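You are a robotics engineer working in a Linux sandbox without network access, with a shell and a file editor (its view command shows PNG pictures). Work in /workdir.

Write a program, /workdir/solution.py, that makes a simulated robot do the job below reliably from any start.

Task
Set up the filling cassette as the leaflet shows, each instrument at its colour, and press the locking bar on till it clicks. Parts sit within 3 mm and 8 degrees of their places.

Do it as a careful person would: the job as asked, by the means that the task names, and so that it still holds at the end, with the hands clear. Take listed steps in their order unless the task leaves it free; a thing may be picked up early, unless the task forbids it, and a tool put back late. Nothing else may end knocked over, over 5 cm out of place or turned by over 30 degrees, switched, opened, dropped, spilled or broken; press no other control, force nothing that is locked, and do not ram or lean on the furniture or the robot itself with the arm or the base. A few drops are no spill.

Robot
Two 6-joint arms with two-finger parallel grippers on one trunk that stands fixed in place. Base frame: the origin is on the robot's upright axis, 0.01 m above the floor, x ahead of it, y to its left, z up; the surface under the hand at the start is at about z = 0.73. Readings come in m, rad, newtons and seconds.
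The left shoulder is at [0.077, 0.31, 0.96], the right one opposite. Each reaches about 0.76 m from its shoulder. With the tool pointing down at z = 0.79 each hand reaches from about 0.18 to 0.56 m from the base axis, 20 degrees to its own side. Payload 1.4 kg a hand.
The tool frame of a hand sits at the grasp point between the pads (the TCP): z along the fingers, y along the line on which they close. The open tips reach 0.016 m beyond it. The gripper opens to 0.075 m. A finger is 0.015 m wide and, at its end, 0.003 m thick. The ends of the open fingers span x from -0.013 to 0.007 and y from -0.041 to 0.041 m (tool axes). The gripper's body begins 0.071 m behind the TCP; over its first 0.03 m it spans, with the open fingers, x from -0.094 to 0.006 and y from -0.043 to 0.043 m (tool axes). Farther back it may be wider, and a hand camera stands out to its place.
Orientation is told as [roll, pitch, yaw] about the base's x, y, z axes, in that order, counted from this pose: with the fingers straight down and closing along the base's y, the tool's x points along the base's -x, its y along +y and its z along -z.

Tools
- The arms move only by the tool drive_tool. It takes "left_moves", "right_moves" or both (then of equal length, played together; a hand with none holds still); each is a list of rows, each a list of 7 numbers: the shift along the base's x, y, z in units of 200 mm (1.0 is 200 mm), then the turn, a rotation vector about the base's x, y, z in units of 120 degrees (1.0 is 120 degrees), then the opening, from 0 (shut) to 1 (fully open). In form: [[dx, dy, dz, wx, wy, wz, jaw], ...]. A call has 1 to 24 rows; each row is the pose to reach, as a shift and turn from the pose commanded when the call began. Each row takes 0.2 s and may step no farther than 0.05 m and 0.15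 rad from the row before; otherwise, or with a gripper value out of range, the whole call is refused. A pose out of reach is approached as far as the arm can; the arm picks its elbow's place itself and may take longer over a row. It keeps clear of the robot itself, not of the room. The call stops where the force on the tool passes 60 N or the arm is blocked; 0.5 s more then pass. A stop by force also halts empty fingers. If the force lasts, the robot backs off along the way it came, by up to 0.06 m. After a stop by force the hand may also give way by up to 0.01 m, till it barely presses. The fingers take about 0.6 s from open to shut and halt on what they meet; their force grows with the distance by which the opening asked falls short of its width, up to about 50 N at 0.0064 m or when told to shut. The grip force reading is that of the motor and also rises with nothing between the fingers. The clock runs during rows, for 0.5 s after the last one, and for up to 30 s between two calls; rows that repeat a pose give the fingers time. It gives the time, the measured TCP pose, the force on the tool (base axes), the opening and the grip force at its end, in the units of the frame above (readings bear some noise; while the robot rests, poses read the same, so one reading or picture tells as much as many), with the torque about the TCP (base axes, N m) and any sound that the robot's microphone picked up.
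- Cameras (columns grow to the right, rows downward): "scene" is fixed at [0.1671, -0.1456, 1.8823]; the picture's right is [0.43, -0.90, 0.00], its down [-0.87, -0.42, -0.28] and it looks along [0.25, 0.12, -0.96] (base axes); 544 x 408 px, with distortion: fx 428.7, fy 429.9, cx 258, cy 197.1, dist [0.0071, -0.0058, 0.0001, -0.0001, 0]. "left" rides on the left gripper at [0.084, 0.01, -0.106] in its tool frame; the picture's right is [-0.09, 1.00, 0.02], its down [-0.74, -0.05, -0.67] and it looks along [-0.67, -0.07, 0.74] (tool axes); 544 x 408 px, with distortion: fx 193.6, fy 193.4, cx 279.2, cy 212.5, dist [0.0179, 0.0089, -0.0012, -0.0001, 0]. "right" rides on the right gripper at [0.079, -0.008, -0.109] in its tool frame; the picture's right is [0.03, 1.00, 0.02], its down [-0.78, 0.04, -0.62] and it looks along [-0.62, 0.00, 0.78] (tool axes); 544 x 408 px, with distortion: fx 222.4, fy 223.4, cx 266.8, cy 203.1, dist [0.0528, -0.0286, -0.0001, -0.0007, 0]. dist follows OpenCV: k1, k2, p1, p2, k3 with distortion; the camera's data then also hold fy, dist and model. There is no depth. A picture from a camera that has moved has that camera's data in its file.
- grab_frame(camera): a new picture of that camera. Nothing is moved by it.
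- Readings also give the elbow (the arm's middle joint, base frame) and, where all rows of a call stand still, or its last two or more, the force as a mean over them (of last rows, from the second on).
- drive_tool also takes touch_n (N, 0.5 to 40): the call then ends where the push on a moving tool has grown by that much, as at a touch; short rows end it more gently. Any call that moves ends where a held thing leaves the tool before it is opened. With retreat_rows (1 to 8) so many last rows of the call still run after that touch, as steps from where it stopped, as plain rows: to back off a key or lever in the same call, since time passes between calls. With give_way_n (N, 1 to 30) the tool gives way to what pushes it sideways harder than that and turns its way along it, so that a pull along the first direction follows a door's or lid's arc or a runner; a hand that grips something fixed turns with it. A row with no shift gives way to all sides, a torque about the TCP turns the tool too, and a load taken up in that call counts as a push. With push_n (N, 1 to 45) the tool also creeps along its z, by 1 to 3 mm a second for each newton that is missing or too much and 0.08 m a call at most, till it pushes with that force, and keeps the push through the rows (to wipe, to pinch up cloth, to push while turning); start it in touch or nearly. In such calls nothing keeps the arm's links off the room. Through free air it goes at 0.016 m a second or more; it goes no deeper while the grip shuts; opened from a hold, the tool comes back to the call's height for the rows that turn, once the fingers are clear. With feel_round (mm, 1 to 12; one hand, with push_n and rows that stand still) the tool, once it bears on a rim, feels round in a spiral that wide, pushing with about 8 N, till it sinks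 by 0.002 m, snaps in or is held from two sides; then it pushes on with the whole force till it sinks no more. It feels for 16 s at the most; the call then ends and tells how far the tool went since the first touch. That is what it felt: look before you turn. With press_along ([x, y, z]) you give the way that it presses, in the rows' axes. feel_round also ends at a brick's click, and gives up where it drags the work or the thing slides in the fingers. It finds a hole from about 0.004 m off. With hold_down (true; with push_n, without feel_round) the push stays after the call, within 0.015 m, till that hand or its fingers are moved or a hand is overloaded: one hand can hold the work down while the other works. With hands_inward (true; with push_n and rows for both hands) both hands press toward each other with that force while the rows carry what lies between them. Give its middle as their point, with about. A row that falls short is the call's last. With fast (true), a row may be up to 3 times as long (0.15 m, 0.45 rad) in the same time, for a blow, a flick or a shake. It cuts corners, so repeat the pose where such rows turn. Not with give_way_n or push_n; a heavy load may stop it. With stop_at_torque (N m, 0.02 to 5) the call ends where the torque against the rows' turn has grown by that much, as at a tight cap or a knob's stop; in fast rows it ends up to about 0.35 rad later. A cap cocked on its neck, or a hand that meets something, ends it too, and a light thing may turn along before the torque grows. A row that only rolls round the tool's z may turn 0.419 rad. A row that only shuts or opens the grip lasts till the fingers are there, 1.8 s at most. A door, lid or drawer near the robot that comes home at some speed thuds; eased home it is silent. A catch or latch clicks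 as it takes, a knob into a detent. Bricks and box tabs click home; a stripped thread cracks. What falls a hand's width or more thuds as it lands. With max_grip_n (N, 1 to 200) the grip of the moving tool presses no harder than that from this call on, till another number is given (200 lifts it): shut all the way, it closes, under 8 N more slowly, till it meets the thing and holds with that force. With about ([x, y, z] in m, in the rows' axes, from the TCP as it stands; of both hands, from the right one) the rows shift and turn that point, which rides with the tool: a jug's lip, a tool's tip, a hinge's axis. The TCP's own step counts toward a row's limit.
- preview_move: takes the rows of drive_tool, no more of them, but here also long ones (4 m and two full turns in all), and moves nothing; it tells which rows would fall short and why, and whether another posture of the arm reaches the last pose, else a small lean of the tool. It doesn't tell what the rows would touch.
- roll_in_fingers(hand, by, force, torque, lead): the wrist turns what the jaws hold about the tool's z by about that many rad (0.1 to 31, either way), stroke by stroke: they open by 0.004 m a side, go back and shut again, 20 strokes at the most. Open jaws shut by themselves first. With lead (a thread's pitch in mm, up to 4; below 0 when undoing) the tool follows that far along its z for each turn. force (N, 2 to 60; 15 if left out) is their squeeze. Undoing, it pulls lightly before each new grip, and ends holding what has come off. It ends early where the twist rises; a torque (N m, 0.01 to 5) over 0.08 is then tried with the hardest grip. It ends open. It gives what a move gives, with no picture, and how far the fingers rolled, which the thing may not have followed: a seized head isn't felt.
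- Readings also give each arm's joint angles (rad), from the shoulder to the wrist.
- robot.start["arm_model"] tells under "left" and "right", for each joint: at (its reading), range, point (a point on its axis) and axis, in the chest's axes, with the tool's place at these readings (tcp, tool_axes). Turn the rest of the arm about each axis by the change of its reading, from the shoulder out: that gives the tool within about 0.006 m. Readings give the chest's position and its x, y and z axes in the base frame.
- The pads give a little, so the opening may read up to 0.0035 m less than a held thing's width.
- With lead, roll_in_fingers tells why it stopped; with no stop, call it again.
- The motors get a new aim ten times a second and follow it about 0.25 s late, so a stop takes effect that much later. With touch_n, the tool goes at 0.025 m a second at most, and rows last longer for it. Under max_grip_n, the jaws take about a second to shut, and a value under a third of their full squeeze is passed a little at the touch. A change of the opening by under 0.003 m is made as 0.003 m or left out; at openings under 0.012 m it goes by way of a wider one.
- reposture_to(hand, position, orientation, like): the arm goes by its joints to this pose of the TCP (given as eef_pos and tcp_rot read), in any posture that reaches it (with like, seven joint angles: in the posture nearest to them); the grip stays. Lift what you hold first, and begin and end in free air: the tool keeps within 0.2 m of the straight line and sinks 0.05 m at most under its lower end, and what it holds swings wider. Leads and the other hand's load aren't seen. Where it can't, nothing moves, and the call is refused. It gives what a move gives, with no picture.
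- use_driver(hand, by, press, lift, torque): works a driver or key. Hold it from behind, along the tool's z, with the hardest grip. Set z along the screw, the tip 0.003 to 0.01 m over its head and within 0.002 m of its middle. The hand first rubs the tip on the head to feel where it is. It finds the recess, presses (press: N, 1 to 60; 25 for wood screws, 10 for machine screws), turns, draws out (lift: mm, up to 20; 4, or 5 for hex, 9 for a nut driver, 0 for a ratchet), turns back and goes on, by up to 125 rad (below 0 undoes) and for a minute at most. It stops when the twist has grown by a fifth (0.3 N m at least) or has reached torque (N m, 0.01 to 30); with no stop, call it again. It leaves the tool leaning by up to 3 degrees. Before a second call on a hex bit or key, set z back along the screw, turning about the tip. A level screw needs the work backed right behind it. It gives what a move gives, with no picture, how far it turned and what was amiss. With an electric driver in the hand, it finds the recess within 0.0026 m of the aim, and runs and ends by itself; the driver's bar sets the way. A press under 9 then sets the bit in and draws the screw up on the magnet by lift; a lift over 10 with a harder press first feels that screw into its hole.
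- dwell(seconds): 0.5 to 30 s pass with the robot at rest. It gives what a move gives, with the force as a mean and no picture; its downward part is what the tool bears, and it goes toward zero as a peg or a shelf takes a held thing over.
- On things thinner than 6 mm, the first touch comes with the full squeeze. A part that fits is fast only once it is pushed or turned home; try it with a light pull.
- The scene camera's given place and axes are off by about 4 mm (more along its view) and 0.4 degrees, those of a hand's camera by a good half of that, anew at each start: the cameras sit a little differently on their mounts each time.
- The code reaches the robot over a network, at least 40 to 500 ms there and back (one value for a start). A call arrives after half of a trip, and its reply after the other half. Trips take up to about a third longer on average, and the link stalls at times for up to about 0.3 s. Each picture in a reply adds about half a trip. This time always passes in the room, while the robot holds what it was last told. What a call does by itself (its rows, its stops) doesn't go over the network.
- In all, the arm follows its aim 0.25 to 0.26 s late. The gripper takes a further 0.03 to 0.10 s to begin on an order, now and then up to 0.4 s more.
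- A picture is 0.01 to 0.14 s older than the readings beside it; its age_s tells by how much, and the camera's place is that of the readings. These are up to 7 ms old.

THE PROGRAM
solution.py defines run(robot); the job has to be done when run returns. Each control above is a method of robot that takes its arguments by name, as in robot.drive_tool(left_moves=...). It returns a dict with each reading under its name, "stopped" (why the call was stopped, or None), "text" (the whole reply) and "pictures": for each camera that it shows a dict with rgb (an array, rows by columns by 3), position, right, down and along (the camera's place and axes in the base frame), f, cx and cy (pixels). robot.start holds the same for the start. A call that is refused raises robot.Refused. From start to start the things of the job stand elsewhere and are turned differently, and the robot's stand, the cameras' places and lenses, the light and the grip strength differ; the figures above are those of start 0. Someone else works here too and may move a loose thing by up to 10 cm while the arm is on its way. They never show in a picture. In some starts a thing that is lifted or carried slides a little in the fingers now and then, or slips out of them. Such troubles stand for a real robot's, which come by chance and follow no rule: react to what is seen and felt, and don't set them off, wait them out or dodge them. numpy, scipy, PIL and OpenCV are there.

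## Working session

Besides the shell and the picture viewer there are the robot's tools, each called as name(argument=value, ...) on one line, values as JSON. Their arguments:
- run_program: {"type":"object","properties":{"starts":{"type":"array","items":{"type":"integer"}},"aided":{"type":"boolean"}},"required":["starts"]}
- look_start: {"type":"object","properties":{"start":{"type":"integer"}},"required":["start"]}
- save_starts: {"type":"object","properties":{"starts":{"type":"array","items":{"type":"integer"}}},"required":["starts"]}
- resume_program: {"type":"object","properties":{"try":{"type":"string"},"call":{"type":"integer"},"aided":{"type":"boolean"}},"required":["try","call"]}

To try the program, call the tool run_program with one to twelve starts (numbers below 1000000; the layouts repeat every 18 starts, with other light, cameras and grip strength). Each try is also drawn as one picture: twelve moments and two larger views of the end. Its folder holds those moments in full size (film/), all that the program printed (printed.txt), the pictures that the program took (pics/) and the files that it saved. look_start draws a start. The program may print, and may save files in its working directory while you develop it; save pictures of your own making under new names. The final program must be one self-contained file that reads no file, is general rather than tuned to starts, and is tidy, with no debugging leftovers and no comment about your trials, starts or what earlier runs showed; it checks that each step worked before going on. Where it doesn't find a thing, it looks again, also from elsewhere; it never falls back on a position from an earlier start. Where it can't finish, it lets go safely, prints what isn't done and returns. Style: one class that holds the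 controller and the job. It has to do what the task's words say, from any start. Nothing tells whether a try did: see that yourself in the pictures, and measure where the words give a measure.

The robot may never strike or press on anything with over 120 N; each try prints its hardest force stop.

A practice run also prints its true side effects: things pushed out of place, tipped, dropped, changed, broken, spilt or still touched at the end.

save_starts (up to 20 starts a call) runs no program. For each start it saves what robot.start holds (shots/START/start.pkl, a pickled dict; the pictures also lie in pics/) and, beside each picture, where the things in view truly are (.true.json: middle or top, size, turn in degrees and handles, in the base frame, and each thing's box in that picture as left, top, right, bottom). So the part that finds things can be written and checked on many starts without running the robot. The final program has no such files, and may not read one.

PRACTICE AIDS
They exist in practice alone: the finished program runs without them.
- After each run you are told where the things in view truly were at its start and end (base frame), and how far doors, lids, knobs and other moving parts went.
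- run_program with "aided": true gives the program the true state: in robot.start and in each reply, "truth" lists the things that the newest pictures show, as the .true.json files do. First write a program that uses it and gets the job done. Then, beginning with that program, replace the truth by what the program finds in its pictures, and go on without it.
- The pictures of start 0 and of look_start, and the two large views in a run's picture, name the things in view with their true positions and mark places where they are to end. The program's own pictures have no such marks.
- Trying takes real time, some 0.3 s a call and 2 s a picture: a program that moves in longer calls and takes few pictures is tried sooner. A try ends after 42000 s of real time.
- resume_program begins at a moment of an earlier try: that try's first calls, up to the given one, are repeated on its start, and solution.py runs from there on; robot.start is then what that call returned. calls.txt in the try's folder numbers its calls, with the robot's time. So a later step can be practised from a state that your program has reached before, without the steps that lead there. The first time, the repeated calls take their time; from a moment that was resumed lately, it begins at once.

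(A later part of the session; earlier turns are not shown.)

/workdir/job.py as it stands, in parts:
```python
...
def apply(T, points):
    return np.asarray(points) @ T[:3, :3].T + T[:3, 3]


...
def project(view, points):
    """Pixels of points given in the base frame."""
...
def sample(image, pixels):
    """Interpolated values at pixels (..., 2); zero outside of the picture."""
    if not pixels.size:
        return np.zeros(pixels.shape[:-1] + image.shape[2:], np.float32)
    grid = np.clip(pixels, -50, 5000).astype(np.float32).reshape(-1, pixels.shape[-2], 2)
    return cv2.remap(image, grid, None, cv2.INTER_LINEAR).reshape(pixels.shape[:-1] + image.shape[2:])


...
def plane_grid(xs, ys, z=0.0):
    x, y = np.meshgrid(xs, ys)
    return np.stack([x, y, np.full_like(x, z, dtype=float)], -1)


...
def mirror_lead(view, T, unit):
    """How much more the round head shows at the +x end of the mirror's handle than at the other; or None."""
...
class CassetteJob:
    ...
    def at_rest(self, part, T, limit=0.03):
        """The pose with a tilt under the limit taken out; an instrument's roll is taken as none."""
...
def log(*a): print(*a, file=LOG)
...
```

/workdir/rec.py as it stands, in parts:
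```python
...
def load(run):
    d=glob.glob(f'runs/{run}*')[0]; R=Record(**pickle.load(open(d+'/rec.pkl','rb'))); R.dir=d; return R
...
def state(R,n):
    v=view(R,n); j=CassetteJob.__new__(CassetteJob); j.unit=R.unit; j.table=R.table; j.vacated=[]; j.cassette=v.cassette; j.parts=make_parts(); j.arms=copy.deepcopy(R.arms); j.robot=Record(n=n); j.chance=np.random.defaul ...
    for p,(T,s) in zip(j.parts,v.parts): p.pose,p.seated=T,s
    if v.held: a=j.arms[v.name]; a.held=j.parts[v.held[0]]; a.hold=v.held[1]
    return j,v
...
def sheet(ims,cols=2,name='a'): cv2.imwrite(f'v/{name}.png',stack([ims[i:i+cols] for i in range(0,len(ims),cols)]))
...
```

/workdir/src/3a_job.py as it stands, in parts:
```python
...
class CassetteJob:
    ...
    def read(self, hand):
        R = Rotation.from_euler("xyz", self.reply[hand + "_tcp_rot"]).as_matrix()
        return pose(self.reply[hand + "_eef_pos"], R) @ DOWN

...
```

```bash
cd /workdir && cat src/2b_parts.py src/1b_shapes.py
```

```text
# ---------------------------------------------------------------- finding parts

def hidden(shape, eye, points):
    """Whether the body lies between the eye and each point, all in the body's frame."""
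    result = np.zeros(len(points), bool)
    for planes in shape.planes:
        near, far = points @ planes[:, :3].T + planes[:, 3] + 0.15, planes[:, :3] @ eye + planes[:, 3]
        crossing = near / (near - far + 1e-9)
        enter = np.where(near > 0, np.where(far > 0, 2, crossing), 0).max(1)
        leave = np.where((near <= 0) & (far > 0), crossing, 1).min(1)
        result |= enter < leave
    return result


def outline(view, shape, T, unit, others):
    """The points on a body's edges that the camera sees. Normals point out of the body's colour."""
    sight = apply(inv(T), view.camera[:3, 3]) / unit - shape.points
    sight /= norm(sight, axis=1, keepdims=True)
    left, right = (sight * shape.left).sum(1), (sight * shape.right).sum(1)
    bend = (shape.left * shape.right).sum(1)
    border = np.where(bend > 0.99995, left > 0.35, (left > 0) != (right > 0))
    index = np.flatnonzero(border | ((bend < 0.75) & (np.minimum(left, right) > 0.12)))
    index = index[~hidden(shape, apply(inv(T), view.camera[:3, 3]) / unit, shape.points[index])]
    points = apply(T, shape.points[index] * unit)
    pixels = project(view, points)
    along = project(view, points + shape.steps[index] @ T[:3, :3].T * unit) - pixels
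    lengths = norm(along, axis=1) + 1e-6
    normals = along[:, ::-1] * [-1, 1] * (np.where(left[index] > 0, 1, -1) / lengths)[:, None]
    seen = (sample(view.free, pixels[:, None] + normals[:, None] * [[-2], [2]]).min(1) > 0.99)
    seen &= apply(inv(view.camera), points)[:, 2] > 0.02
    for other in others:
        if norm(other.pose[:3, 3] - T[:3, 3]) < 0.17:
            back = inv(other.pose)
            seen &= ~hidden(other.kind.shape, apply(back, view.camera[:3, 3]) / unit, apply(back, points) / unit)
    return Record(points=points[seen], pixels=pixels[seen], normals=normals[seen], border=border[index][seen],
                  drawn=bend[index][seen] > 0.99995, weights=np.minimum(lengths[seen] / 3, 1),
                  share=lengths[seen].sum() / (lengths.sum() + 1e-9))


def pixel_slopes(view, edges, frame, spread):
    """How the edge points' pixels move when the body makes each of the spread's moves."""
    moves = [frame @ twist(step) @ inv(frame) for step in spread * 0.01]
    return np.stack([project(view, apply(move, edges.points)) - edges.pixels for move in moves], -1) * 100


def gradients(image, sigma):
    smooth = blur(image, sigma)
    return cv2.Sobel(smooth, -1, 1, 0, ksize=1) / 2, cv2.Sobel(smooth, -1, 0, 1, ksize=1) / 2


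def edge_tensor(view, sigma):
    """Strength and direction of the picture's edges, above their local mean."""
    if sigma not in view.maps:
        gx, gy = gradients(np.log(view.rgb + 25), 0.6)
        tensor = np.stack([(gx * gx).mean(-1), (gx * gy).mean(-1), (gy * gy).mean(-1)], -1)
        strength = np.sqrt(tensor[..., :1] + tensor[..., 2:])
        tensor *= view.free[..., None] / ((strength + 0.01) * (strength + 0.08))
        view.maps[sigma] = blur(tensor, 0.7 * sigma) - blur(tensor, 3 * sigma)
    return view.maps[sigma]


def search_edges(view, edges, slopes, colour, start, width, sigma):
    """Random search for the move, in spreads, that lays the outline on the picture's edges and colour."""
    rng = np.random.default_rng(0)
    across = (slopes * edges.normals[..., None]).sum(1)
    leverage = (across @ inv(across.T * edges.weights @ across + 20 * np.eye(6)) * across).sum(1)
    importance = np.cumsum(edges.weights * (leverage + 1e-9) ** 0.7)
    chosen = np.searchsorted(importance, (np.arange(200) + 0.5) / 200 * importance[-1])
    nx, ny = edges.normals[chosen].T
    outward = -2.5 * sigma * edges.tinted[chosen]
    factors = np.stack([nx * nx, 2 * nx * ny, ny * ny], -1) * 2, np.stack([nx * outward, ny * outward], -1)
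    images = edge_tensor(view, sigma), np.stack(gradients(likeness(view, colour), sigma), -1) * view.free[..., None]
    tries = rng.normal(size=(1500, 6)) @ width
    tries[0] = 0
    for _ in range(4):
        pixels = edges.pixels[chosen] + np.einsum("ijk,nk->nij", slopes[chosen], tries, optimize=True)
        score = sum(sample(image, pixels).reshape(len(tries), -1) @ factor.ravel() / len(chosen)
                    for image, factor in zip(images, factors))
        best = tries[np.argsort(0.008 * ((start + tries) ** 2).sum(1) - score)[:25]]
        jitter = rng.multivariate_normal(np.zeros(6), np.cov(best.T) / 2, 500)
        tries = np.vstack([best, best[rng.integers(25, size=500)] + jitter])
    return tries[0]


def match_edges(view, edges):
    """For each edge point: how far along its normal the picture's edge lies, in pixels, and its strength."""
    steps = np.arange(-6, 7) / 2
    tangents = edges.normals[:, ::-1] * [1, -1]
    profile = sum(sample(view.rgb, (edges.pixels + side * tangents)[:, None] + steps[:, None] * edges.normals[:, None])
                  for side in (-1, 0, 1)) / 3
    slope = norm(profile[:, 2:] - profile[:, :-2], axis=-1) / (profile.mean((1, 2))[:, None] + 25)
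    peaks = (slope[:, 1:-1] >= slope[:, :-2]) & (slope[:, 1:-1] > slope[:, 2:])
    best = (peaks * slope[:, 1:-1] * np.exp(-steps[2:-2] ** 2 / 3)).argmax(1)
    rows = np.arange(len(best))
    offsets = steps[best + 2] + peak_offset(slope[rows, best], slope[rows, best + 1], slope[rows, best + 2]) / 2
    strength = peaks[rows, best] * slope[rows, best + 1]
    return np.clip(offsets, -3, 3), strength ** 2 / (strength ** 2 + 0.1 ** 2)


def agreement(offsets, strength):
    return strength * np.exp(-(offsets / 0.8) ** 2)


def solve_edges(edges, across, offsets, strength, start):
    """The move, in spreads, that fits the matched edges; the outline may also be a little fat or thin."""
    A, step = np.c_[across, 0.15 * edges.border], np.zeros(7)
    for scale in (1.0, 0.6, 0.4, 0.4):
        weights = edges.weights * strength / (1 + ((offsets - A @ step) / scale) ** 2) / 0.6 ** 2
        step = np.linalg.solve(A.T * weights @ A + np.eye(7), A.T * weights @ offsets - np.r_[start, 0])
    return step[:6]


def fit_part(view, part, guess, frame, spread, unit, others=()):
    """The part's pose near a guess, or None. The spread's six rows are the guess's likely errors in the frame."""
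    total, width = np.zeros(6), np.eye(6)
    for sigma in (4, 2, 1, 0, 0, 0):
        T = frame @ twist(total @ spread) @ inv(frame) @ guess
        edges = outline(view, part.kind.shape, T, unit, others)
        if edges.weights.sum() < 12:
            return None
        edges.tinted = edges.drawn if part.kind is HOLDER else edges.border
        slopes = pixel_slopes(view, edges, frame, spread)
        across = (slopes * edges.normals[..., None]).sum(1)
        stiffness = across.T @ across / len(across)
        if not sigma:
            offsets, strength = match_edges(view, edges)
            total += solve_edges(edges, across, offsets, strength, total)
        elif np.trace(stiffness) > sigma ** 2:
            total += search_edges(view, edges, slopes, part.colour, total, width, sigma)
            width = np.linalg.cholesky(inv(np.eye(6) + stiffness / (0.4 * sigma) ** 2)).T
    inner, outer = sample(likeness(view, part.colour), edges.pixels + edges.normals * [[[-1]], [[1]]])
    if part.kind is HOLDER:
        wall = outline(view, PLAIN_WALL, T, unit, others)
        fill = 1 - (wall.weights @ match_edges(view, wall)[1] + 1) / (wall.weights.sum() + 8)
        tint = np.average((inner - outer) * edges.tinted, weights=edges.weights) / 2 + fill - 0.8
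    else:
        body = cover(view, [apply(T, piece * unit) for piece in part.kind.shape.pieces], 0) * view.free
        fill = (body * likeness(view, part.colour)).sum() / (body.sum() + 1)
        tint = np.average(inner - outer, weights=edges.weights * edges.tinted + 1e-9)
    return Record(pose=frame @ twist(total @ spread) @ inv(frame) @ guess, edges=edges, share=edges.share,
                  edge=np.average(agreement(offsets, strength), weights=edges.weights), tint=tint, fill=fill)


def track_cassette(view, guess, shift, unit, others):
    """The cassette's pose close to a guess, or None. As the slots repeat, patches and rims have to fit best there."""
    fit = fit_part(view, PATTERN, guess, view.tool, np.diag([shift] * 3 + [2.5 * shift] * 3), unit, others)
    if fit is None or fit.edge < 0.42:
        return None
    points = apply(inv(fit.pose), fit.edges.points) / unit
    unique = (points[:, 2] > 1) | (abs(points[:, 1]) > 70)
    points, normals, weights = points[unique], fit.edges.normals[unique], fit.edges.weights[unique]
    scores = []
    for step in box((0, -10, 10, -20, 20, -30, 30), (0, -20, 20), (0,)):
        edges = Record(pixels=project(view, apply(fit.pose, (points + step) * unit)), normals=normals)
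        scores.append(weights @ agreement(*match_edges(view, edges)) / (weights.sum() + 5))
    bonus = 0.04 if norm(difference(fit.pose, guess)[:2]) < 0.005 else 0.0
    return fit.pose if scores[0] + bonus > max(0.3, *scores[1:]) else None


def merit(fit):
    return fit.edge + fit.tint if fit else -1.0


def convincing(part, fit):
    """Whether a fit shows the part's edges and its colour."""
    if fit is None:
        return False
    if part.colour in HUES:
        return fit.fill > 0.2 and fit.edge > 0.25 and fit.fill + merit(fit) > 1.05
    if part.kind is HOLDER:
        return fit.edge > 0.28 and fit.fill > 0.78 and merit(fit) > 0.42
    return fit.edge > 0.36 and fit.tint > 0.07 and merit(fit) > 0.52


def resting(kind, rest, unit):
    """The pose of a part that lies this way with its middle over the origin."""
    corners = apply(rest, kind.shape.corners) * unit
    middle = (corners.min(0) + corners.max(0)) / 2
    return pose(-np.r_[middle[:2], corners[:, 2].min()]) @ rest


def colour_peaks(view, part, lying, middle, unit):
    """Scored poses around a place on a support at which the part's colour has about the part's form."""
    cell, corners = 0.002, apply(lying, part.kind.shape.corners * unit)
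    grid = plane_grid(*[np.arange(-110, 111) * cell] * 2) + middle
    image = sample(likeness(view, part.colour) * view.free, project(view, grid + UP * 0.6 * corners[:, 2].max()))
    size = int(abs(corners).max() / cell) + 12
    for yaw in range(0, 180, 3 if size > 35 else 15):
        kernel = np.zeros((2 * size + 1,) * 2, np.float32)
        points = apply(turn("z", yaw), corners)[:, :2] / cell + size
        cv2.fillConvexPoly(kernel, cv2.convexHull(np.round(points * 8).astype(np.int32)), 1, shift=3)
        around = cv2.dilate(kernel, np.ones((7, 7))) - kernel
        score = cv2.filter2D(image, -1, kernel / kernel.sum() - 0.8 * around / around.sum(), borderType=cv2.BORDER_CONSTANT)
        for v, u in np.argwhere((score == cv2.dilate(score, np.ones((9, 9)))) & (score > max(0.13, score.max() / 2))):
            yield score[v, u], pose(grid[v, u]) @ turn("z", yaw) @ lying


def edge_peaks(view, part, lying, middle, unit):
    """The same for bare steel, which shows by edges on its outline and by none across its wall."""
    shifts = plane_grid(*[np.arange(-10, 10) * 0.002] * 2).reshape(-1, 1, 3)
    for tile in plane_grid(*[np.arange(-3, 4) * 0.04] * 2).reshape(-1, 3):
        for yaw in range(0, 1 if lying[2, 2] > 0.9 else 360, 18):
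            T = pose(middle + tile) @ turn("z", yaw) @ lying
            responses = []
            for shape in (part.kind.shape, PLAIN_WALL):
                edges = outline(view, shape, T, unit, ())
                (nx, ny), weights = edges.normals[::2].T, edges.weights[::2]
                tensor = sample(edge_tensor(view, 1.5), project(view, edges.points[::2] + shifts))
                response = (tensor * np.c_[nx * nx - ny * ny / 2, 3 * nx * ny, ny * ny - nx * nx / 2]).sum(-1)
                responses.append(np.tanh(10 * np.maximum(response, 0)) @ weights / (weights.sum() + 5))
            score = responses[0] - responses[1]
            if score.max() > 0.2:
                yield score.max(), pose(shifts[score.argmax(), 0]) @ T


def part_candidates(view, part, rest, middle, unit):
    """A few different poses at which a part may lie in this way around a place on a support, best first."""
    lying, kept = resting(part.kind, rest, unit), []
    reach = abs(part.kind.shape.corners).max(0) * unit * 0.5 + 0.008
    peaks = (edge_peaks if part.kind is HOLDER else colour_peaks)(view, part, lying, middle, unit)
    for _, T in sorted(peaks, key=lambda peak: -peak[0]):
        if len(kept) < 4 and not any((abs((inv(other) @ T)[:3, 3]) < reach).all() for other in kept):
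            kept.append(T)
    return kept if rest[2, 2] > 0.9 else kept + [T @ inv(lying) @ turn("z", 180) @ lying for T in kept]


def mirror_lead(view, T, unit):
    """How much more the round head shows at the +x end of the mirror's handle than at the other; or None."""
    strengths = []
    for x in (72.5, -72.5):
        pixels = project(view, apply(T, np.array([circle(radius, 0, x) for radius in np.arange(6.5, 12.6)]) * unit))
        seen = sample(view.free, pixels).min(0) > 0.99
        steps = abs(np.diff(np.log(sample(view.rgb.mean(-1), pixels) + 25), axis=0)).max(0)
        strengths.append(np.median(steps[seen]) if seen.mean() > 0.6 else None)
    return None if None in strengths else strengths[0] - strengths[1]


def by_the_burs(view, T, unit):
    """The bur stand's pose, turned so that its burs are on the face where they show."""
    burs = np.array([(x, y, z) for x in (-5, 5) for y in (-14, 0, 14) for z in range(25, 38, 2)]) * unit
    middle = pose(UP * 12.4 * unit)
    poses, contrasts = [T @ middle @ turn("y", angle) @ inv(middle) for angle in (0, 90, 180, 270)], []
    for option in poses:
        aside = np.cross(option[:3, 2], option[:3, 3] - view.camera[:3, 3])
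        points = apply(option, burs) + aside / norm(aside) * unit * [[[-2.5]], [[0]], [[2.5]]]
        left, bur, right = np.log(sample(view.rgb[..., 0], project(view, points)) + 25)
        contrasts.append(max(np.mean(np.minimum(left, right) - bur), 0))
    return poses[np.argmax(contrasts + np.eye(4)[0] * 0.05)]


# ---------------------------------------------------------------- shapes

def box(xs, ys, zs):
    return np.array([(x, y, z) for x in xs for y in ys for z in zs], float)


def circle(radius, z, x=0.0, y=0.0, count=32):
    a = np.arange(count) * 2 * np.pi / count
    return np.c_[x + radius * np.cos(a), y + radius * np.sin(a), np.full(count, float(z))]


def lathed(*profile):
    return np.vstack([circle(radius, z) for radius, z in profile])


def loop(points):
    """Edges of a figure on a level face; the body's colour lies to their left."""
    return [(a, b, UP, UP) for a, b in zip(points, np.roll(points, -1, 0))]


def hoop(points):
    """Edges of a line round a cylinder's wall."""
    pairs = [(a, b, a + b - 2 * points.mean(0)) for a, b in zip(points, np.roll(points, -1, 0))]
    return [(a, b, out / norm(out), out / norm(out)) for a, b, out in pairs]


def rim(radius, z, side, x=0.0):
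    return loop(circle(radius, z, x, count=int(2.5 * radius) + 8)[::side])


def rounded(x, y, z, length, width, radius):
    """The outline of a level rectangle with round corners, from its middle and its half sides."""
    count = int(radius / 2) + 2
    arc = np.c_[np.cos(np.linspace(0, np.pi / 2, count)), np.sin(np.linspace(0, np.pi / 2, count))]
    arc = (arc - 1) * (radius - 0.01) + [length, width]
    points = np.vstack([arc, arc[::-1] * [-1, 1], -arc, arc[::-1] * [1, -1]]) + [x, y]
    return np.c_[points, np.full(len(points), z)][norm(points - np.roll(points, 1, 0), axis=1) > 0.1]


def make_shape(pieces, marks=()):
    """A body of convex pieces: their planes, and points along its edges with the two faces' normals."""
    planes, samples = [], []
    edges = [(*mark, -1) for mark in marks]
    for index, piece in enumerate(pieces):
        hull = ConvexHull(piece)
        planes.append(np.unique(hull.equations.round(5), axis=0))
        for face, normal in enumerate(hull.equations[:, :3]):
            for corner, other in enumerate(hull.neighbors[face]):
                a, b = piece[np.delete(hull.simplices[face], corner)]
                if np.cross(b - a, normal) @ hull.equations[other, :3] < 0:
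                    a, b = b, a
                if other > face and normal @ hull.equations[other, :3] < 0.9999:
                    edges.append((a, b, normal, hull.equations[other, :3], index))
    for a, b, left, right, index in edges:
        count = int(norm(b - a) / 3) + 1
        for t in (np.arange(count) + 0.5) / count:
            point = a + t * (b - a)
            if index < 0 or all((p @ np.r_[point, 1]).max() > 0.01 for i, p in enumerate(planes) if i != index):
                samples.append((point, (b - a) / count, left, right))
    points, steps, left, right = np.moveaxis(samples, 1, 0)
    corners = np.vstack(pieces or [points])
    return Record(pieces=pieces, planes=planes, points=points, steps=steps, left=left, right=right,
                  corners=corners[ConvexHull(corners).vertices])


def rail_shape():
    teeth = []
    for x in range(-104, 105, 26):
        ends = np.clip([x - 7.4, x + 7.4], -104, 104)
        teeth.append(np.vstack([box(ends, (-6, 6), (8.9, 15.8)), box(ends + [1.7, -1.7], (-6, 6), (19.4,))]))
    return make_shape([box((-104, 104), (-6, 6), (0, 8.9))] + teeth)


def handle_shape():
    """An instrument's handle along x, with its eight grey rings."""
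    marks = [edge for x in (-32, -28, -24, -20, 20, 24, 28, 32) for side in (-1, 1)
             for edge in hoop(circle(5.1, x + 0.6 * side, count=12)[::side, [2, 0, 1]])]
    return make_shape([lathed((2.9, -54), (5.03, -48.7), (5.03, 48.7), (2.9, 54))[:, [2, 0, 1]]], marks)


def make_kind(shape, grips, ends, entry, aim, leeway=2.5, turns=(0, 180), faces=(), extra=()):
    """What parts of one form have in common.

    grips: middle, direction of the jaws, width, how far the tips reach below the middle, and cost.
    ends: the points that have to meet the seat. entry: the height at which they meet its guides.
    aim: how closely they are steered there. leeway: how far off its place the seated part may be.
    turns: the angles about z that leave the part as it is. faces: the other ways in which it may lie.
    """
    return Record(shape=shape, grips=grips, ends=np.array(ends), entry=entry, aim=aim, leeway=leeway,
                  turns=[turn("z", angle) for angle in turns], rests=[np.eye(4)] + [turn(*face) for face in faces],
                  solids=shape.pieces + list(extra))


def round_kind(shape, height, width):
    grips = [((0, 0, height), (np.cos(a), np.sin(a), 0), width, reach, cost)
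             for a in np.radians(np.arange(0, 180, 15)) for reach, cost in ((8, 0), (3, 0.6))]
    return make_kind(shape, grips, ends=[(0, 0, 0), (0, 0, 10)], entry=7, aim=0.6, turns=range(0, 360, 15),
                     faces=[("x", 90), ("x", 180)])


ALONG, ACROSS = np.eye(3)[:2]
RAIL = make_kind(
    rail_shape(), ends=[(-80, 0, 0), (80, 0, 0)], entry=7, aim=1.2, faces=[("x", 90), ("x", 180)],
    grips=[((0, 0, 14), ALONG, 15, 4.5, 0), ((0, 0, 19), ALONG, 15, 4.5, 2)]
    + [((x, 0, 11), ACROSS, 12, 7, 0.3 + abs(x) / 20) for x in (-26, 0, 26)])
BAR = make_kind(
    make_shape([box((-117, 117), (-8, 8), (0, 8.7)), box((-19.6, 19.6), (-5.8, 5.8), (9.8, 19))],
               rim(4, 8.7, -1, -109) + rim(4, 8.7, -1, 109)),
    ends=[(-109, 0, 0), (109, 0, 0)], entry=9.5, aim=0.9, faces=[("x", 90)],
    grips=[((0, 0, 14), ALONG, 40, 4.5, 0), ((0, 0, 19), ALONG, 40, 6, 2), ((0, 0, 14), ACROSS, 12, 4.5, 0.6)])
HANDLE = make_kind(
    handle_shape(), ends=[(-40, 0, 0), (40, 0, 0)], entry=8, aim=1.5, leeway=1.5,
    extra=[box((-84, 84), (-6, 6), (-1, 1))],
    grips=[((x, 0, 0), (0, np.cos(a), np.sin(a)), 10, reach, abs(x) / 20 + 4 * abs(a) + (8 - reach) * (10 + abs(x)) / 40)
           for x in (-20, -13, 0, 13, 20) for a in np.arange(-2, 3) * np.pi / 16 for reach in (8, 4.3)])
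CUP = round_kind(make_shape([lathed((13.5, 0), (15, 2), (15, 27.6))], rim(12, 27.6, -1)), 18, 30)
HOLDER = round_kind(make_shape([lathed((10.5, 0), (12, 2), (12, 33.9))], rim(6.9, 34.4, -1) + rim(8.95, 34, 1)), 21, 24)
PLAIN_WALL = make_shape([], [edge for z in range(9, 29, 3) for edge in hoop(circle(12, z, count=24))])
STAND = make_kind(
    make_shape([box((-11.7, 11.7), (-21.6, 21.6), (0.3, 24.5))]), ends=[(0, -22, 0), (0, 22, 0)], entry=7, aim=0.7,
    faces=[("y", 90), ("x", 90)], extra=[box((-8, 8), (-16, 16), (24, 38))],
    grips=[((0, 0, 17), axis, width, reach, cost + (8 - reach) / 8)
           for axis, width, cost in ((ALONG, 24, 0.2), (ACROSS, 44, 0)) for reach in (8, 3)])

RACK_RIBS = [box((34 * side, 46 * side), (-45, 45), (0, 5)) for side in (-1, 1)]
COLOURS = ("red", "orange", "yellow", "green", "blue", "purple", "white", "black")
HUES = {"red": (1, 12, 0.45), "orange": (26, 11, 0.45), "yellow": (51, 11, 0.45), "green": (131, 20, 0.36),
        "blue": (216, 16, 0.48), "purple": (267, 18, 0.35), "teal": (174, 18, 0.45), "pink": (335, 16, 0.27),
        "copper": (7, 12, 0.55), "navy": (218, 18, 0.33)}
LANES = -115.0 + 26 * np.arange(8)
PATCHES = np.array([[(x, y, 0) for y in (-79, 79)] for x in LANES[:6]])
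SLOTS = np.array([(x + 0.25, y - 0.25, 0) for x in range(-135, 136, 10) for y in range(-60, 61, 20)])
RIMS = [(0, 0, 17.4, 144, 94, 7), (117, -60, 6.3, 14.3, 14.3, 14.3), (117, -3, 6.3, 17.3, 17.3, 17.3),
        (117, 55, 6.6, 14.6, 24.5, 1)]
FLOOR_HEIGHT = 6.0
CASSETTE = ([box((-145, 145), (-95, 95), (-FLOOR_HEIGHT, 0)), box((100, 135), (-75, 81), (0, 7))]
            + [box((140 * side, 145 * side), (-95, 95), (0, 18)) for side in (-1, 1)]
            + [box((-145, 145), (90 * side, 95 * side), (0, 18)) for side in (-1, 1)]
            + [box((x - 8, x + 8), (y - 9, y + 9), (0, 7)) for x in (-102, 54) for y in (-40, 40)]
            + [circle(radius, top, x) for x in (-133, 85) for radius, top in ((5.5, 20.5), (3.3, 30))])


def cassette_pattern():
    """What shows of the cassette: the floor's slots and patches, and the rims of the wall and the sockets."""
    figures = [rounded(x, y, 0, 2.05, 7.1, 2.05) for x, y, _ in SLOTS]
    figures += [rounded(x + 0.25, y - 0.25, 0, 9.7, 9, 2) for x in LANES for y in (-80.8, 80.8)]
    figures += [rounded(*place[:3], *np.subtract(place[3:], 0.9 * side))[::side] for place in RIMS for side in (1, -1)]
    shape = make_shape([], [edge for figure in figures for edge in loop(figure)])
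    walls = [np.vstack([rounded(x, y, z, *size) for z in (0, 6.3)]) for x, y, _, *size in RIMS[1:]]
    for side in (-1, 1):
        walls += [box((143 * side, 145 * side), (-95, 95), (0, 17)), box((-145, 145), (93 * side, 95 * side), (0, 17))]
    shape.planes = make_shape(walls).planes
    return Record(name="cassette", kind=Record(shape=shape), colour="black")


PATTERN = cassette_pattern()


def make_parts():
    """The parts in the leaflet's order, each with its seat in the cassette."""
    rows = [("rail", RAIL, "teal", (-24, y, 0), 0) for y in (40, -40)]
    rows += [(colour + " instrument", HANDLE, colour, (x, 0, 14.7), 90) for colour, x in zip(COLOURS, LANES)]
    rows += [("pellet holder", HOLDER, "line", (117, -60, 0), 0), ("liner cup", CUP, "navy", (117, -3, 0), 0),
             ("bur stand", STAND, "copper", (117, 55, 0), 0), ("locking bar", BAR, "pink", (-24, 0, 20.5), 0)]
    return [Record(name=name, kind=kind, colour=colour, place=np.array(place), yaw=yaw, pose=None, last=None,
                   turns=kind.turns[:1] if colour == "red" else kind.turns, seated=False, trouble=None)
            for name, kind, colour, place, yaw in rows]
```

```bash
cd /workdir && cat src/1a_geo.py src/2a_vis.py; cat e18.py rec.py brief.py
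```

```text
"""Sets up the dental filling cassette: rails, instruments, small fittings, locking bar.

The slotted floor of the cassette serves as a measuring target for the hand cameras. It first
calibrates both arms, and then guides every held part into its seat. Lengths are in metres;
tables of shapes are in millimetres at nominal size, and the common scale is measured.
"""
from contextlib import suppress
from types import SimpleNamespace as Record

import cv2
import numpy as np
from numpy.linalg import inv, norm
from scipy.optimize import least_squares
from scipy.spatial import ConvexHull
from scipy.spatial.transform import Rotation

MM = 0.001
UP = np.array([0.0, 0.0, 1.0])
HANDS = ("right", "left")
SIDE = {"left": 1.0, "right": -1.0}


# ---------------------------------------------------------------- poses

def rot(vector):
    return cv2.Rodrigues(np.array(vector, float))[0]


def rotvec(R):
    return Rotation.from_matrix(R).as_rotvec()


def pose(position=(0, 0, 0), R=np.eye(3)):
    T = np.eye(4)
    T[:3, :3], T[:3, 3] = R, position
    return T


def twist(v):
    return pose(v[:3], rot(v[3:]))


def untwist(T):
    return np.r_[T[:3, 3], rotvec(T[:3, :3])]


def turn(axis, degrees):
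    return pose(R=rot(np.eye(3)["xyz".index(axis)] * np.radians(degrees)))


def raised(T, height):
    return pose(UP * height) @ T


def apply(T, points):
    return np.asarray(points) @ T[:3, :3].T + T[:3, 3]


def difference(A, B):
    """Shift and turn, in base axes, that lead from pose B to pose A."""
    return np.r_[A[:3, 3] - B[:3, 3], rotvec(A[:3, :3] @ B[:3, :3].T)]


def nudged(T, v):
    return pose(T[:3, 3] + v[:3], rot(v[3:]) @ T[:3, :3])


def wrap(angle):
    return (angle + np.pi) % (2 * np.pi) - np.pi


DOWN = turn("y", 180)

# ---------------------------------------------------------------- arms

UPPER_ARM, FOREARM, FOREARM_BEND = 0.264, np.hypot(0.06, 0.245), np.arctan2(0.06, 0.245)
LINKS = np.array([[0, 0, 0], [0.02, 0, 0], [0, 0, UPPER_ARM], [-0.06, 0, 0.245], [0, 0, 0.074], [0, 0, 0]])
AXES = np.eye(3)[[2, 1, 1, 1, 0, 2]]
WRIST_TO_TCP = np.array([0.044, 0, 0.1663])
JAW = 0.075
FINGER_TIP = np.array([5.5, 39.5, 16.3]) * MM
PAD = np.array([-0.8, 0, 9.3]) * MM


def shoulder(hand):
    return np.array([0.06, 0.3 * SIDE[hand], 0.96])


def chain(hand, q):
    """The tool's pose, and a point on and the direction of each joint's axis."""
    R, p, points, axes = np.eye(3), shoulder(hand), [], []
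    for link, axis, angle in zip(LINKS, AXES, q):
        p = p + R @ link
        R = R @ rot(axis * angle)
        points.append(p)
        axes.append(R @ axis)
    return pose(p + R @ WRIST_TO_TCP, R), np.array(points), np.array(axes)


def joints(hand, T):
    """Joint angles for tool poses (..., 4, 4), and the least margin to a limit in rad."""
    R = T[..., :3, :3]
    wrist = T[..., :3, 3] - R @ WRIST_TO_TCP - shoulder(hand)
    q1 = np.arctan2(wrist[..., 1], wrist[..., 0])
    c, s = np.cos(q1)[..., None], np.sin(q1)[..., None]
    ahead, across = c * R[..., 0, :] + s * R[..., 1, :], c * R[..., 1, :] - s * R[..., 0, :]
    q5, q6 = -np.arcsin(np.clip(across[..., 2], -1, 1)), np.arctan2(across[..., 0], across[..., 1])
    pitch = np.arctan2(ahead[..., 2], R[..., 2, 2]) % (2 * np.pi)
    out = np.hypot(wrist[..., 0], wrist[..., 1]) - LINKS[1, 0] - LINKS[4, 2] * np.sin(pitch)
    rise = wrist[..., 2] - LINKS[4, 2] * np.cos(pitch)
    cosine = (out ** 2 + rise ** 2 - UPPER_ARM ** 2 - FOREARM ** 2) / (2 * UPPER_ARM * FOREARM)
    bend = np.arccos(np.clip(cosine, -1, 1))
    q2 = np.arctan2(out, rise) - np.arctan2(FOREARM * np.sin(bend), UPPER_ARM + FOREARM * np.cos(bend))
    q3 = bend + FOREARM_BEND
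    q4 = pitch - q2 - q3
    margin = np.min([1.5 * bend - 0.51 - 5 * np.maximum(cosine - 1, 0), 3.05 - q3, 1.53 - abs(q4), 1.5 - abs(q5),
                     2.05 - abs(q6)], axis=0)
    return np.stack([q1, q2, q3, q4, q5, q6], -1), margin


def gravity_torque(hand, q):
    tool, points, axes = chain(hand, q)
    centres = np.array([points[1], (points[1] + points[2]) / 2, (points[2] + points[3]) / 2, points[4],
                        points[4] + 0.03 * tool[:3, 2], apply(tool, [-0.035, 0, -0.1])])
    weights = -9.8 * np.outer([0, 1.4, 1.0, 0.45, 0.4, 0.7], UP)
    return np.array([np.cross(centres[j:] - points[j], weights[j:]).sum(0) @ axes[j] for j in range(6)])


def path(hand, A, B, step):
    """Poses from A to B: the wrist goes straight, and the tool turns the way its joints allow."""
    qa, qb = joints(hand, A)[0], joints(hand, B)[0]
    swing = (qb[0] - qb[5]) - (qa[0] - qa[5])
    quaternion = Rotation.from_matrix(B[:3, :3] @ A[:3, :3].T).as_quat()
    swing += wrap(2 * np.arctan2(quaternion[2], quaternion[3]) - swing)
    lean = rotvec(rot(-UP * swing) @ B[:3, :3] @ A[:3, :3].T)
    start, end = apply(A, -WRIST_TO_TCP), apply(B, -WRIST_TO_TCP)
    angle = np.hypot(swing, norm(lean))
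    count = int(max((norm(end - start) + 0.12 * abs(swing) + 0.18 * norm(lean)) / step, angle / 0.13)) + 1
    poses = []
    for t in np.arange(1, count + 1) / count:
        T = pose(start + t * (end - start), rot(UP * swing * t) @ rot(lean * t) @ A[:3, :3]) @ pose(WRIST_TO_TCP)
        T[2, 3] = A[2, 3] + t * (B[2, 3] - A[2, 3])
        poses.append(T)
    return poses


def gripper_hulls(gap):
    """Convex pieces of the fingers and of the gripper's body, in the tool frame."""
    sections = [(16.3, -8, 3.3), (0, -21, 5.5), (-13, -31, 7), (-45, -55, 22), (-56, -92, 25), (-70, -92, 25)]
    rings = [[(x, y, z) for x in (back, 6.5) for y in (0, thick)] for z, back, thick in sections]
    pieces = [np.array(a + b) * MM + [0, gap / 2, 0] for a, b in zip(rings, rings[1:])]
    return pieces + [p * [1, -1, 1] for p in pieces] + [box((-94, 7), (-50, 50), (-130, -56)) * MM]


def gripper_points(gap):
    """Points on the fingers, the gripper's body and the camera, in the tool frame."""
    hulls = gripper_hulls(gap) + [box((0, 95), (-24, 24), (-135, -100)) * MM]
    lines = [np.linspace(a, b, int(norm(a - b) / (0.006 - 0.2 * hull[:, 2].max())) + 2)
             for hull in hulls for i, a in enumerate(hull) for j, b in enumerate(hull[:i]) if i ^ j in (1, 2, 4)]
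    return np.unique(np.vstack(lines).round(5), axis=0)

# ---------------------------------------------------------------- pictures

def project(view, points):
    """Pixels of points given in the base frame."""
    X = apply(inv(view.camera), points)
    x, y = np.moveaxis(X[..., :2] / np.maximum(X[..., 2:], 1e-3), -1, 0)
    k1, k2, p1, p2, k3 = view.dist
    r = np.minimum(x * x + y * y, 3.5)
    gain = 1 + r * (k1 + r * (k2 + r * k3))
    return np.stack([view.K[0, 0] * (x * gain + 2 * p1 * x * y + p2 * (r + 2 * x * x)) + view.K[0, 2],
                     view.K[1, 1] * (y * gain + p1 * (r + 2 * y * y) + 2 * p2 * x * y) + view.K[1, 2]], -1)


def sample(image, pixels):
    """Interpolated values at pixels (..., 2); zero outside of the picture."""
    if not pixels.size:
        return np.zeros(pixels.shape[:-1] + image.shape[2:], np.float32)
    grid = np.clip(pixels, -50, 5000).astype(np.float32).reshape(-1, pixels.shape[-2], 2)
    return cv2.remap(image, grid, None, cv2.INTER_LINEAR).reshape(pixels.shape[:-1] + image.shape[2:])


def blur(image, sigma):
    return cv2.GaussianBlur(image, (0, 0), sigma)


def plane_grid(xs, ys, z=0.0):
    x, y = np.meshgrid(xs, ys)
    return np.stack([x, y, np.full_like(x, z, dtype=float)], -1)


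def cover(view, hulls, margin):
    """Mask of the pixels that convex bodies hide."""
    mask = np.zeros(view.rgb.shape[:2], np.uint8)
    for hull in hulls:
        if apply(inv(view.camera), hull)[:, 2].min() > 0.005:
            outline = cv2.convexHull(np.round(np.clip(project(view, hull), -3000, 3000) * 8).astype(np.int32))
            cv2.fillConvexPoly(mask, outline, 1, shift=3)
    disc = cv2.getStructuringElement(cv2.MORPH_ELLIPSE, (2 * margin + 1, 2 * margin + 1))
    return cv2.dilate(mask, disc).astype(np.float32)


def likeness(view, colour):
    """From 0 to 1: how much each pixel looks like this colour. "line" stands for thin dark lines."""
    if colour not in view.maps:
        rgb = blur(view.rgb, 0.6)
        a, b = rgb[..., 0] - 0.5 * (rgb[..., 1] + rgb[..., 2]), 0.866 * (rgb[..., 1] - rgb[..., 2])
        saturation = np.hypot(a, b) / (rgb.max(-1) + 12)
        light = np.log(view.rgb.mean(-1) + 15)
        if colour in HUES:
            hue, width, usual = HUES[colour]
            off = wrap(np.arctan2(b, a) - np.radians(hue)) / np.radians(width)
            result = np.clip((saturation / usual - 0.5) / 0.4, 0, 1) * np.exp(-0.25 * np.square(off * off))
        else:
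            if colour == "line":
                contrast = 2.5 * cv2.morphologyEx(light, cv2.MORPH_BLACKHAT, np.ones((5, 5)))
            elif colour == "black":
                contrast = 1.2 * (cv2.blur(light, (41, 41)) - light) + 0.2
            else:
                contrast = 1.5 * (light - cv2.blur(light, (41, 41))) + 0.35
            result = np.clip(contrast, 0, 1) * np.clip((0.24 - saturation) / 0.12, 0, 1)
        view.maps[colour] = result.astype(np.float32)
    return view.maps[colour]


def peak_offset(before, at, after):
    return 0.5 * (before - after) / np.minimum(before + after - 2 * at, -1e-9)


def finger_tips(views):
    """Where the camera, as it is said to sit, sees the middle between the open finger tips."""
    view = views[0]
    image = np.percentile([v.rgb.max(-1) for v in views], 70, axis=0).astype(np.float32)
    tips = []
    for side in (-1, 1):
        grid = plane_grid(side * FINGER_TIP[1] + np.arange(-14, 14, 0.1) * MM, np.arange(36, -4, -0.1) * MM,
                          FINGER_TIP[0])[..., [2, 0, 1]]
        patch = sample(image, project(view, apply(view.tool, grid)))
        dark, bright = np.percentile(patch[-60:], 10), np.median(patch[:150])
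        labels = cv2.connectedComponents((patch < (dark + bright) / 2).astype(np.uint8))[1]
        if bright < dark + 25 or not labels[-1].any():
            return None
        rows, columns = np.nonzero(labels == np.bincount(labels[-1][labels[-1] > 0]).argmax())
        tips.append(grid[rows.min(), int(round(columns[rows < rows.min() + 12].mean()))])
    eye = (inv(view.tool) @ view.camera)[:3, 3]
    middle = eye + ((tips[0] + tips[1]) / 2 - eye) * 2 * FINGER_TIP[1] / (tips[1][1] - tips[0][1])
    return middle if abs(tips[0][2] - tips[1][2]) < 2 * MM else None


# ---------------------------------------------------------------- finding the cassette

def patch_maps(view):
    return [likeness(view, colour) for colour in COLOURS[:6]]


def patch_score(view, T, unit, free):
    """About the number of colour patches that show where this pose of the cassette puts them."""
    probes = np.array([(x, y, 0) for x in (-6.5, 6.5, -13, 13) for y in (-3, 3)])
    signs = np.repeat([0.25, -0.25], 4)
    total = 0.0
    for image, centres in zip(patch_maps(view), PATCHES):
        pixels = project(view, apply(T, (centres[:, None] + probes) * unit))
        total += np.maximum((sample(image, pixels) * sample(free, pixels)) @ signs, 0).sum()
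    return total


def cassette_candidates(view, height, unit):
    """Poses on the table at which the rows of colour patches may lie, best first."""
    cell = 0.004
    grid = plane_grid(np.arange(0.15, 0.85, cell), np.arange(-0.6, 0.6, cell), height)
    pixels = project(view, grid)
    maps = [sample(m * view.free, pixels) for m in patch_maps(view)]
    maps = [np.clip(blur(m, 2) - 2.5 * blur(m, 6), 0, 0.2) for m in maps]
    found = []
    for yaw in range(0, 360, 5):
        for stretch in (0.88, 1.0, 1.12):
            total = 0
            for image, centres in zip(maps, PATCHES):
                for x, y, _ in apply(turn("z", yaw), centres) * unit * stretch / cell:
                    total = total + np.roll(image, (-round(y), -round(x)), (0, 1))
            found.append((total.max(), yaw, grid.reshape(-1, 3)[total.argmax()]))
    kept = []
    for _, yaw, place in sorted(found, key=lambda f: -f[0]):
        T = pose(place) @ turn("z", yaw)
        if all(norm(difference(T, other) * [1, 1, 1, 0, 0, 0.1]) > 0.03 for other in kept):
            kept.append(T)
    return kept[:3]


def align_patches(view, T, unit):
    """Random search for the pose near T that lays the patches on their colours."""
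    rng = np.random.default_rng(0)
    spread = np.array([0.01] * 3 + [0.04] * 3)
    points = apply(inv(view.camera) @ T, PATCHES.reshape(-1, 3) * unit)
    tries = rng.normal(size=(6000, 6)) * spread
    for sigma in (6, 5, 4, 3, 3, 3, 3):
        moved = points @ Rotation.from_rotvec(-tries[:, 3:]).as_matrix() + tries[:, None, :3]
        pixels = project(view, apply(view.camera, moved))
        score = sum(sample(blur(m, sigma) - blur(m, 3 * sigma), pixels[:, 2 * i:2 * i + 2]).sum(1)
                    for i, m in enumerate(patch_maps(view)))
        best = tries[np.argsort(0.02 * ((tries / spread) ** 2).sum(1) - score)[:60]]
        jitter = rng.multivariate_normal(np.zeros(6), np.cov(best.T) / 2, 3000)
        tries = np.vstack([best, best[rng.integers(60, size=3000)] + jitter])
    return view.camera @ twist(tries[0]) @ inv(view.camera) @ T


def match_slots(view, T, unit, free):
    """The floor's slots that are found near their expected places, and their pixels."""
    pixels = project(view, apply(T, plane_grid(np.arange(-299.5, 300), np.arange(-159.5, 160)) * unit / 2))
    floor = np.log(sample(view.rgb.mean(-1), pixels) + 10)
    usable = cv2.erode(sample(free, pixels), np.ones((33, 13))) > 0.99
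    x, y = np.meshgrid(np.arange(-9, 10) / 2, np.arange(-19, 20) / 2)
    template = np.clip((np.hypot(x, np.maximum(abs(y) - 5, 0)) - 1.9) / 1.5, -0.5, 0.5).astype(np.float32)
    match = cv2.matchTemplate(floor, template, cv2.TM_CCOEFF_NORMED)
    slots, seen = [], []
    for slot in SLOTS:
        u, v = int(2 * slot[0] + 300), int(2 * slot[1] + 160)
        w = match[v - 35:v - 2, u - 19:u + 2]
        a, b = np.unravel_index(w.argmax(), w.shape)
        if usable[v, u] and w[a, b] > 0.75 and 0 < a < 32 and 0 < b < 20:
            shift = [b - 10 + peak_offset(*w[a, b - 1:b + 2]), a - 16 + peak_offset(*w[a - 1:a + 2, b]), 0]
            slots.append(slot)
            seen.append(slot + np.array(shift) / 2)
    if len(slots) < 12:
        return None
    slots, seen = np.array(slots), np.array(seen)
    shifts = seen - slots
    agree = norm(shifts[:, None] - shifts, axis=-1) < 4
    keep = agree[agree.sum(1).argmax()]
    return slots[keep] * unit, project(view, apply(T, seen[keep] * unit))


def lock_slots(view, T, unit, free, scales):
    """Refines the cassette's pose on its slots; gives it with the number of slots that fit."""
    for scale in scales:
        found = match_slots(view, T, unit, free)
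        if found is None:
            return T, 0
        slots, pixels = found
        fit = least_squares(lambda v: np.r_[(project(view, apply(T @ twist(v), slots)) - pixels).ravel(), 10 * v],
                            np.zeros(6), loss="cauchy", f_scale=scale, x_scale=0.01, max_nfev=15)
        T = T @ twist(fit.x)
    return T, int((norm(fit.fun[:-6].reshape(-1, 2), axis=1) < 0.5).sum())


def fit_cassette(view, guess, unit, free):
    """The cassette's pose near a guess, or None. The patches tell which slot is which."""
    T, count = lock_slots(view, guess, unit, free, (1.5, 0.6))
    if count < 12:
        return None
    options = [T @ pose([x * unit, y * unit, 0]) for x in (0, -10, 10, -20, 20) for y in (0, -20, 20)]
    scores = [patch_score(view, option, unit, free) for option in options]
    best = np.argmax([s - 30 * norm(difference(o, guess)[:3]) for s, o in zip(scores, options)])
    T, count = lock_slots(view, options[best], unit, free, (0.25,))
    return T if count >= 14 and scores[best] > 0.9 and T[2, 2] > 0.98 else None


def search_cassette(view, guess, unit, free):
    """The cassette's pose near the guess or, failing that, anywhere on the table; or None."""
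    T = fit_cassette(view, align_patches(view, guess, unit), unit, free)
    if T is not None and patch_score(view, T, unit, free) > 2.5:
        return T
    for candidate in cassette_candidates(view, guess[2, 3], unit):
        T = fit_cassette(view, align_patches(view, candidate, unit), unit, free)
        if T is not None and patch_score(view, T, unit, free) > 2.5:
            return T
    return None
# holder detection on search views, against the truth
from slip import *
import re
for d in sorted(glob.glob('runs/'+sys.argv[1]+'*')):
    R=load(d[5:]); L=open(d+'/log.txt').read().split('\n'); out=d[-2:]; c=0; seen=set()
    for i,l in enumerate(L):
        m=re.match(r' search (rail|pellet holder|liner cup|bur stand|locking bar) \[(.*)\]',l)
        f=m and re.match(r'\s+fit (\d+)',L[i+1])
        if not f: continue
        n=int(f[1]); j,v=state(R,n); t=thing(v,'pellet'); p=j.parts[10]; p.pose=None; around=np.array(m[2].split(),float)/1e3
        if not t or (t['tilt']>20)!=(sys.argv[2]=='1') or (key:=(tuple(t['centre']),tuple((around*30).round()))) in seen: continue
        seen.add(key); c+=1
        if c>5: break
        t0=time.time(); j.detect(v,p,around,sys.argv[2]!='0')
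        out+=' | %d d%.0f t%d:'%(n,abs(around-t['centre'][:2]).max()*1e3,t['tilt'])
        if p.pose is None: out+=' none'
        else:
            f=j.refit(v,p,p.pose,.0003,.0003); out+=' err %.0f t%.0f'%(norm(apply(p.pose,[0,0,.017])-t['centre'])*1e3,np.degrees(np.arccos(p.pose[2,2]*.9999999)))+(' %.2f %.2f'%(f.edge,f.tint) if f else '')
    if c: print(out.replace(' 0.',' .'),'%.0fs'%(time.time()-t0),flush=True)
import os,sys; os.environ['OFFLINE']='1'
from job import *
import pickle,glob,time
from tomo import stack
np.set_printoptions(precision=1,suppress=True,linewidth=200)
def load(run):
    d=glob.glob(f'runs/{run}*')[0]; R=Record(**pickle.load(open(d+'/rec.pkl','rb'))); R.dir=d; return R
def view(R,n):
    v=copy.copy(R.shots[n]); v.rgb=v.rgb.astype(np.float32)*(1 if v.balance is None else v.balance); v.free=np.unpackbits(v.free).reshape(408,544).astype(np.float32); v.maps={}; return v
def state(R,n):
    v=view(R,n); j=CassetteJob.__new__(CassetteJob); j.unit=R.unit; j.table=R.table; j.vacated=[]; j.cassette=v.cassette; j.parts=make_parts(); j.arms=copy.deepcopy(R.arms); j.robot=Record(n=n); j.chance=np.random.default_rng(0)
    for p,(T,s) in zip(j.parts,v.parts): p.pose,p.seated=T,s
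    if v.held: a=j.arms[v.name]; a.held=j.parts[v.held[0]]; a.hold=v.held[1]
    return j,v
def thing(v,name):
    L=[t for t in v.truth if t['name'].startswith(name)]; return L[0] if L else None
def pic(v,marks=(),k=1.5,crop=(0,0,544,240)):
    x0,y0,x1,y1=crop; im=cv2.resize(np.clip(v.rgb[y0:y1,x0:x1,::-1],0,255).astype(np.uint8),None,fx=k,fy=k,interpolation=cv2.INTER_CUBIC)
    for px,c in marks:
        for p in px: cv2.circle(im,tuple(np.round(((p-[x0,y0]+.5)*k-.5)*8).astype(int).tolist()),5,c,-1,cv2.LINE_AA,3)
    im=np.ascontiguousarray(im[::-1,::-1]); cv2.putText(im,str(v.n),(4,18),0,.6,(0,255,255),2); return im
def sheet(ims,cols=2,name='a'): cv2.imwrite(f'v/{name}.png',stack([ims[i:i+cols] for i in range(0,len(ims),cols)]))
if __name__=='__main__':
    R=load(sys.argv[1]); ns=[min(R.shots,key=lambda m:abs(m-int(n))) for n in sys.argv[2:]]; big=len(ns)<=6
    sheet([pic(view(R,n),k=1.5 if big else 1) for n in ns],2 if big else 3)
import sys,re,glob
for d in sorted(glob.glob('runs/'+sys.argv[1]+'*')):
    print('==',d); out=''
    for l in open(d+'/log.txt'):
        w=l.replace('[',' ').replace(']',' ').split()
        if not w: continue
        if w[0]=='PLAN': out+=f"\n{w[1]} {w[2][:3]}{'' if l.count('[')==1 else '*'} "
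        elif w[0]=='error': out+='.'
        elif w[0]=='down': out+=f"d{w[1]}/{w[2]} "
        elif w[0]=='JUDGE':
            ok='True' in w; k=w.index(str(ok)); out+=(f"{w[2][:3]}{'+' if ok else '-NO'}({','.join(w[k+1:k+3]+w[-1:]*(not ok))}) " if not ok or len(sys.argv)>2 else '+')
        elif w[0]=='SETBACK': out+='!'+' '.join(w[1:2]+w[3:])[:60]+' '
        elif w[0]=='SLID': out+='~'
        elif w[0]=='search': out+='S'
        elif w[0]=='SOUND': out+=f'<{w[1]} {" ".join(w[3:])}>'
        elif w[0]=='pressed': out+='P'+w[1]+' '
        elif w[0]=='Traceback': out+='CRASH'
    L=out.split('\n'); print(' | '.join(x.strip() for x in L))
```

```bash
cd /workdir && grep -h "mirror" runs/012*/log.txt | awk '{printf "%.2f ", $2}'; echo; cat ed.py
```

```text
0.08 0.20 -0.08 0.10 -0.07 0.07 -0.08 0.11 0.00 0.09 0.00 0.00 -0.11 0.00 0.00 -0.06 -0.05 -0.05 -0.05 -0.05 0.05 
def sub(p,*pairs):
    p='src/'+p+'.py'; s=open(p).read()
    for a,b in zip(pairs[::2],pairs[1::2]):
        assert s.count(a)==1,(p,a[:60],s.count(a))
        s=s.replace(a,b)
    open(p,'w').write(s)
def between(p,a,b,new):
    p='src/'+p+'.py'; s=open(p).read(); i=s.index(a); k=s.index(b,i) if b else len(s)
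    open(p,'w').write(s[:i]+new+s[k:])
```

```bash
cd /workdir && cat > e19.py <<'E'
# rectified mirror strips
from rec import *
import re
ims=[]
for d in sorted(glob.glob('runs/012*')):
    R=load(d[5:]); L=open(d+'/log.txt').read()
    ns=[int(x) for x in re.findall(r'found (\d+) red',L)][:1]
    p=[int(x) for x in re.findall(r'PLAN (\d+) red',L)]
    if p: ns.append(min(n for n in R.shots if n>p[0]))
    ns+=[int(x) for x in re.findall(r'JUDGE (\d+) red',L)][:1]
    for n in ns:
        j,v=state(R,n); nx=min(m for m in R.shots if m>n); T=R.shots[nx].parts[2][0]
        if T is None: T=v.parts[2][0]
        T=j.at_rest(j.parts[2],T)
        g=plane_grid(np.arange(-100,100,.5),np.arange(-18,18,.5))*R.unit
        im=np.ascontiguousarray(np.clip(sample(v.rgb,project(v,apply(T,g)))[...,::-1],0,255).astype(np.uint8))
        l=mirror_lead(v,T,R.unit); cv2.putText(im,'%s:%d %s'%(d[-1],n,l and '%.2f'%l),(120,14),0,.45,(0,255,255),1); ims.append(im)
    while len(ims)%3: ims.append(ims[-1]*0)
sheet(ims,3)
E
python3 e19.py
```

```text
(no output)
```

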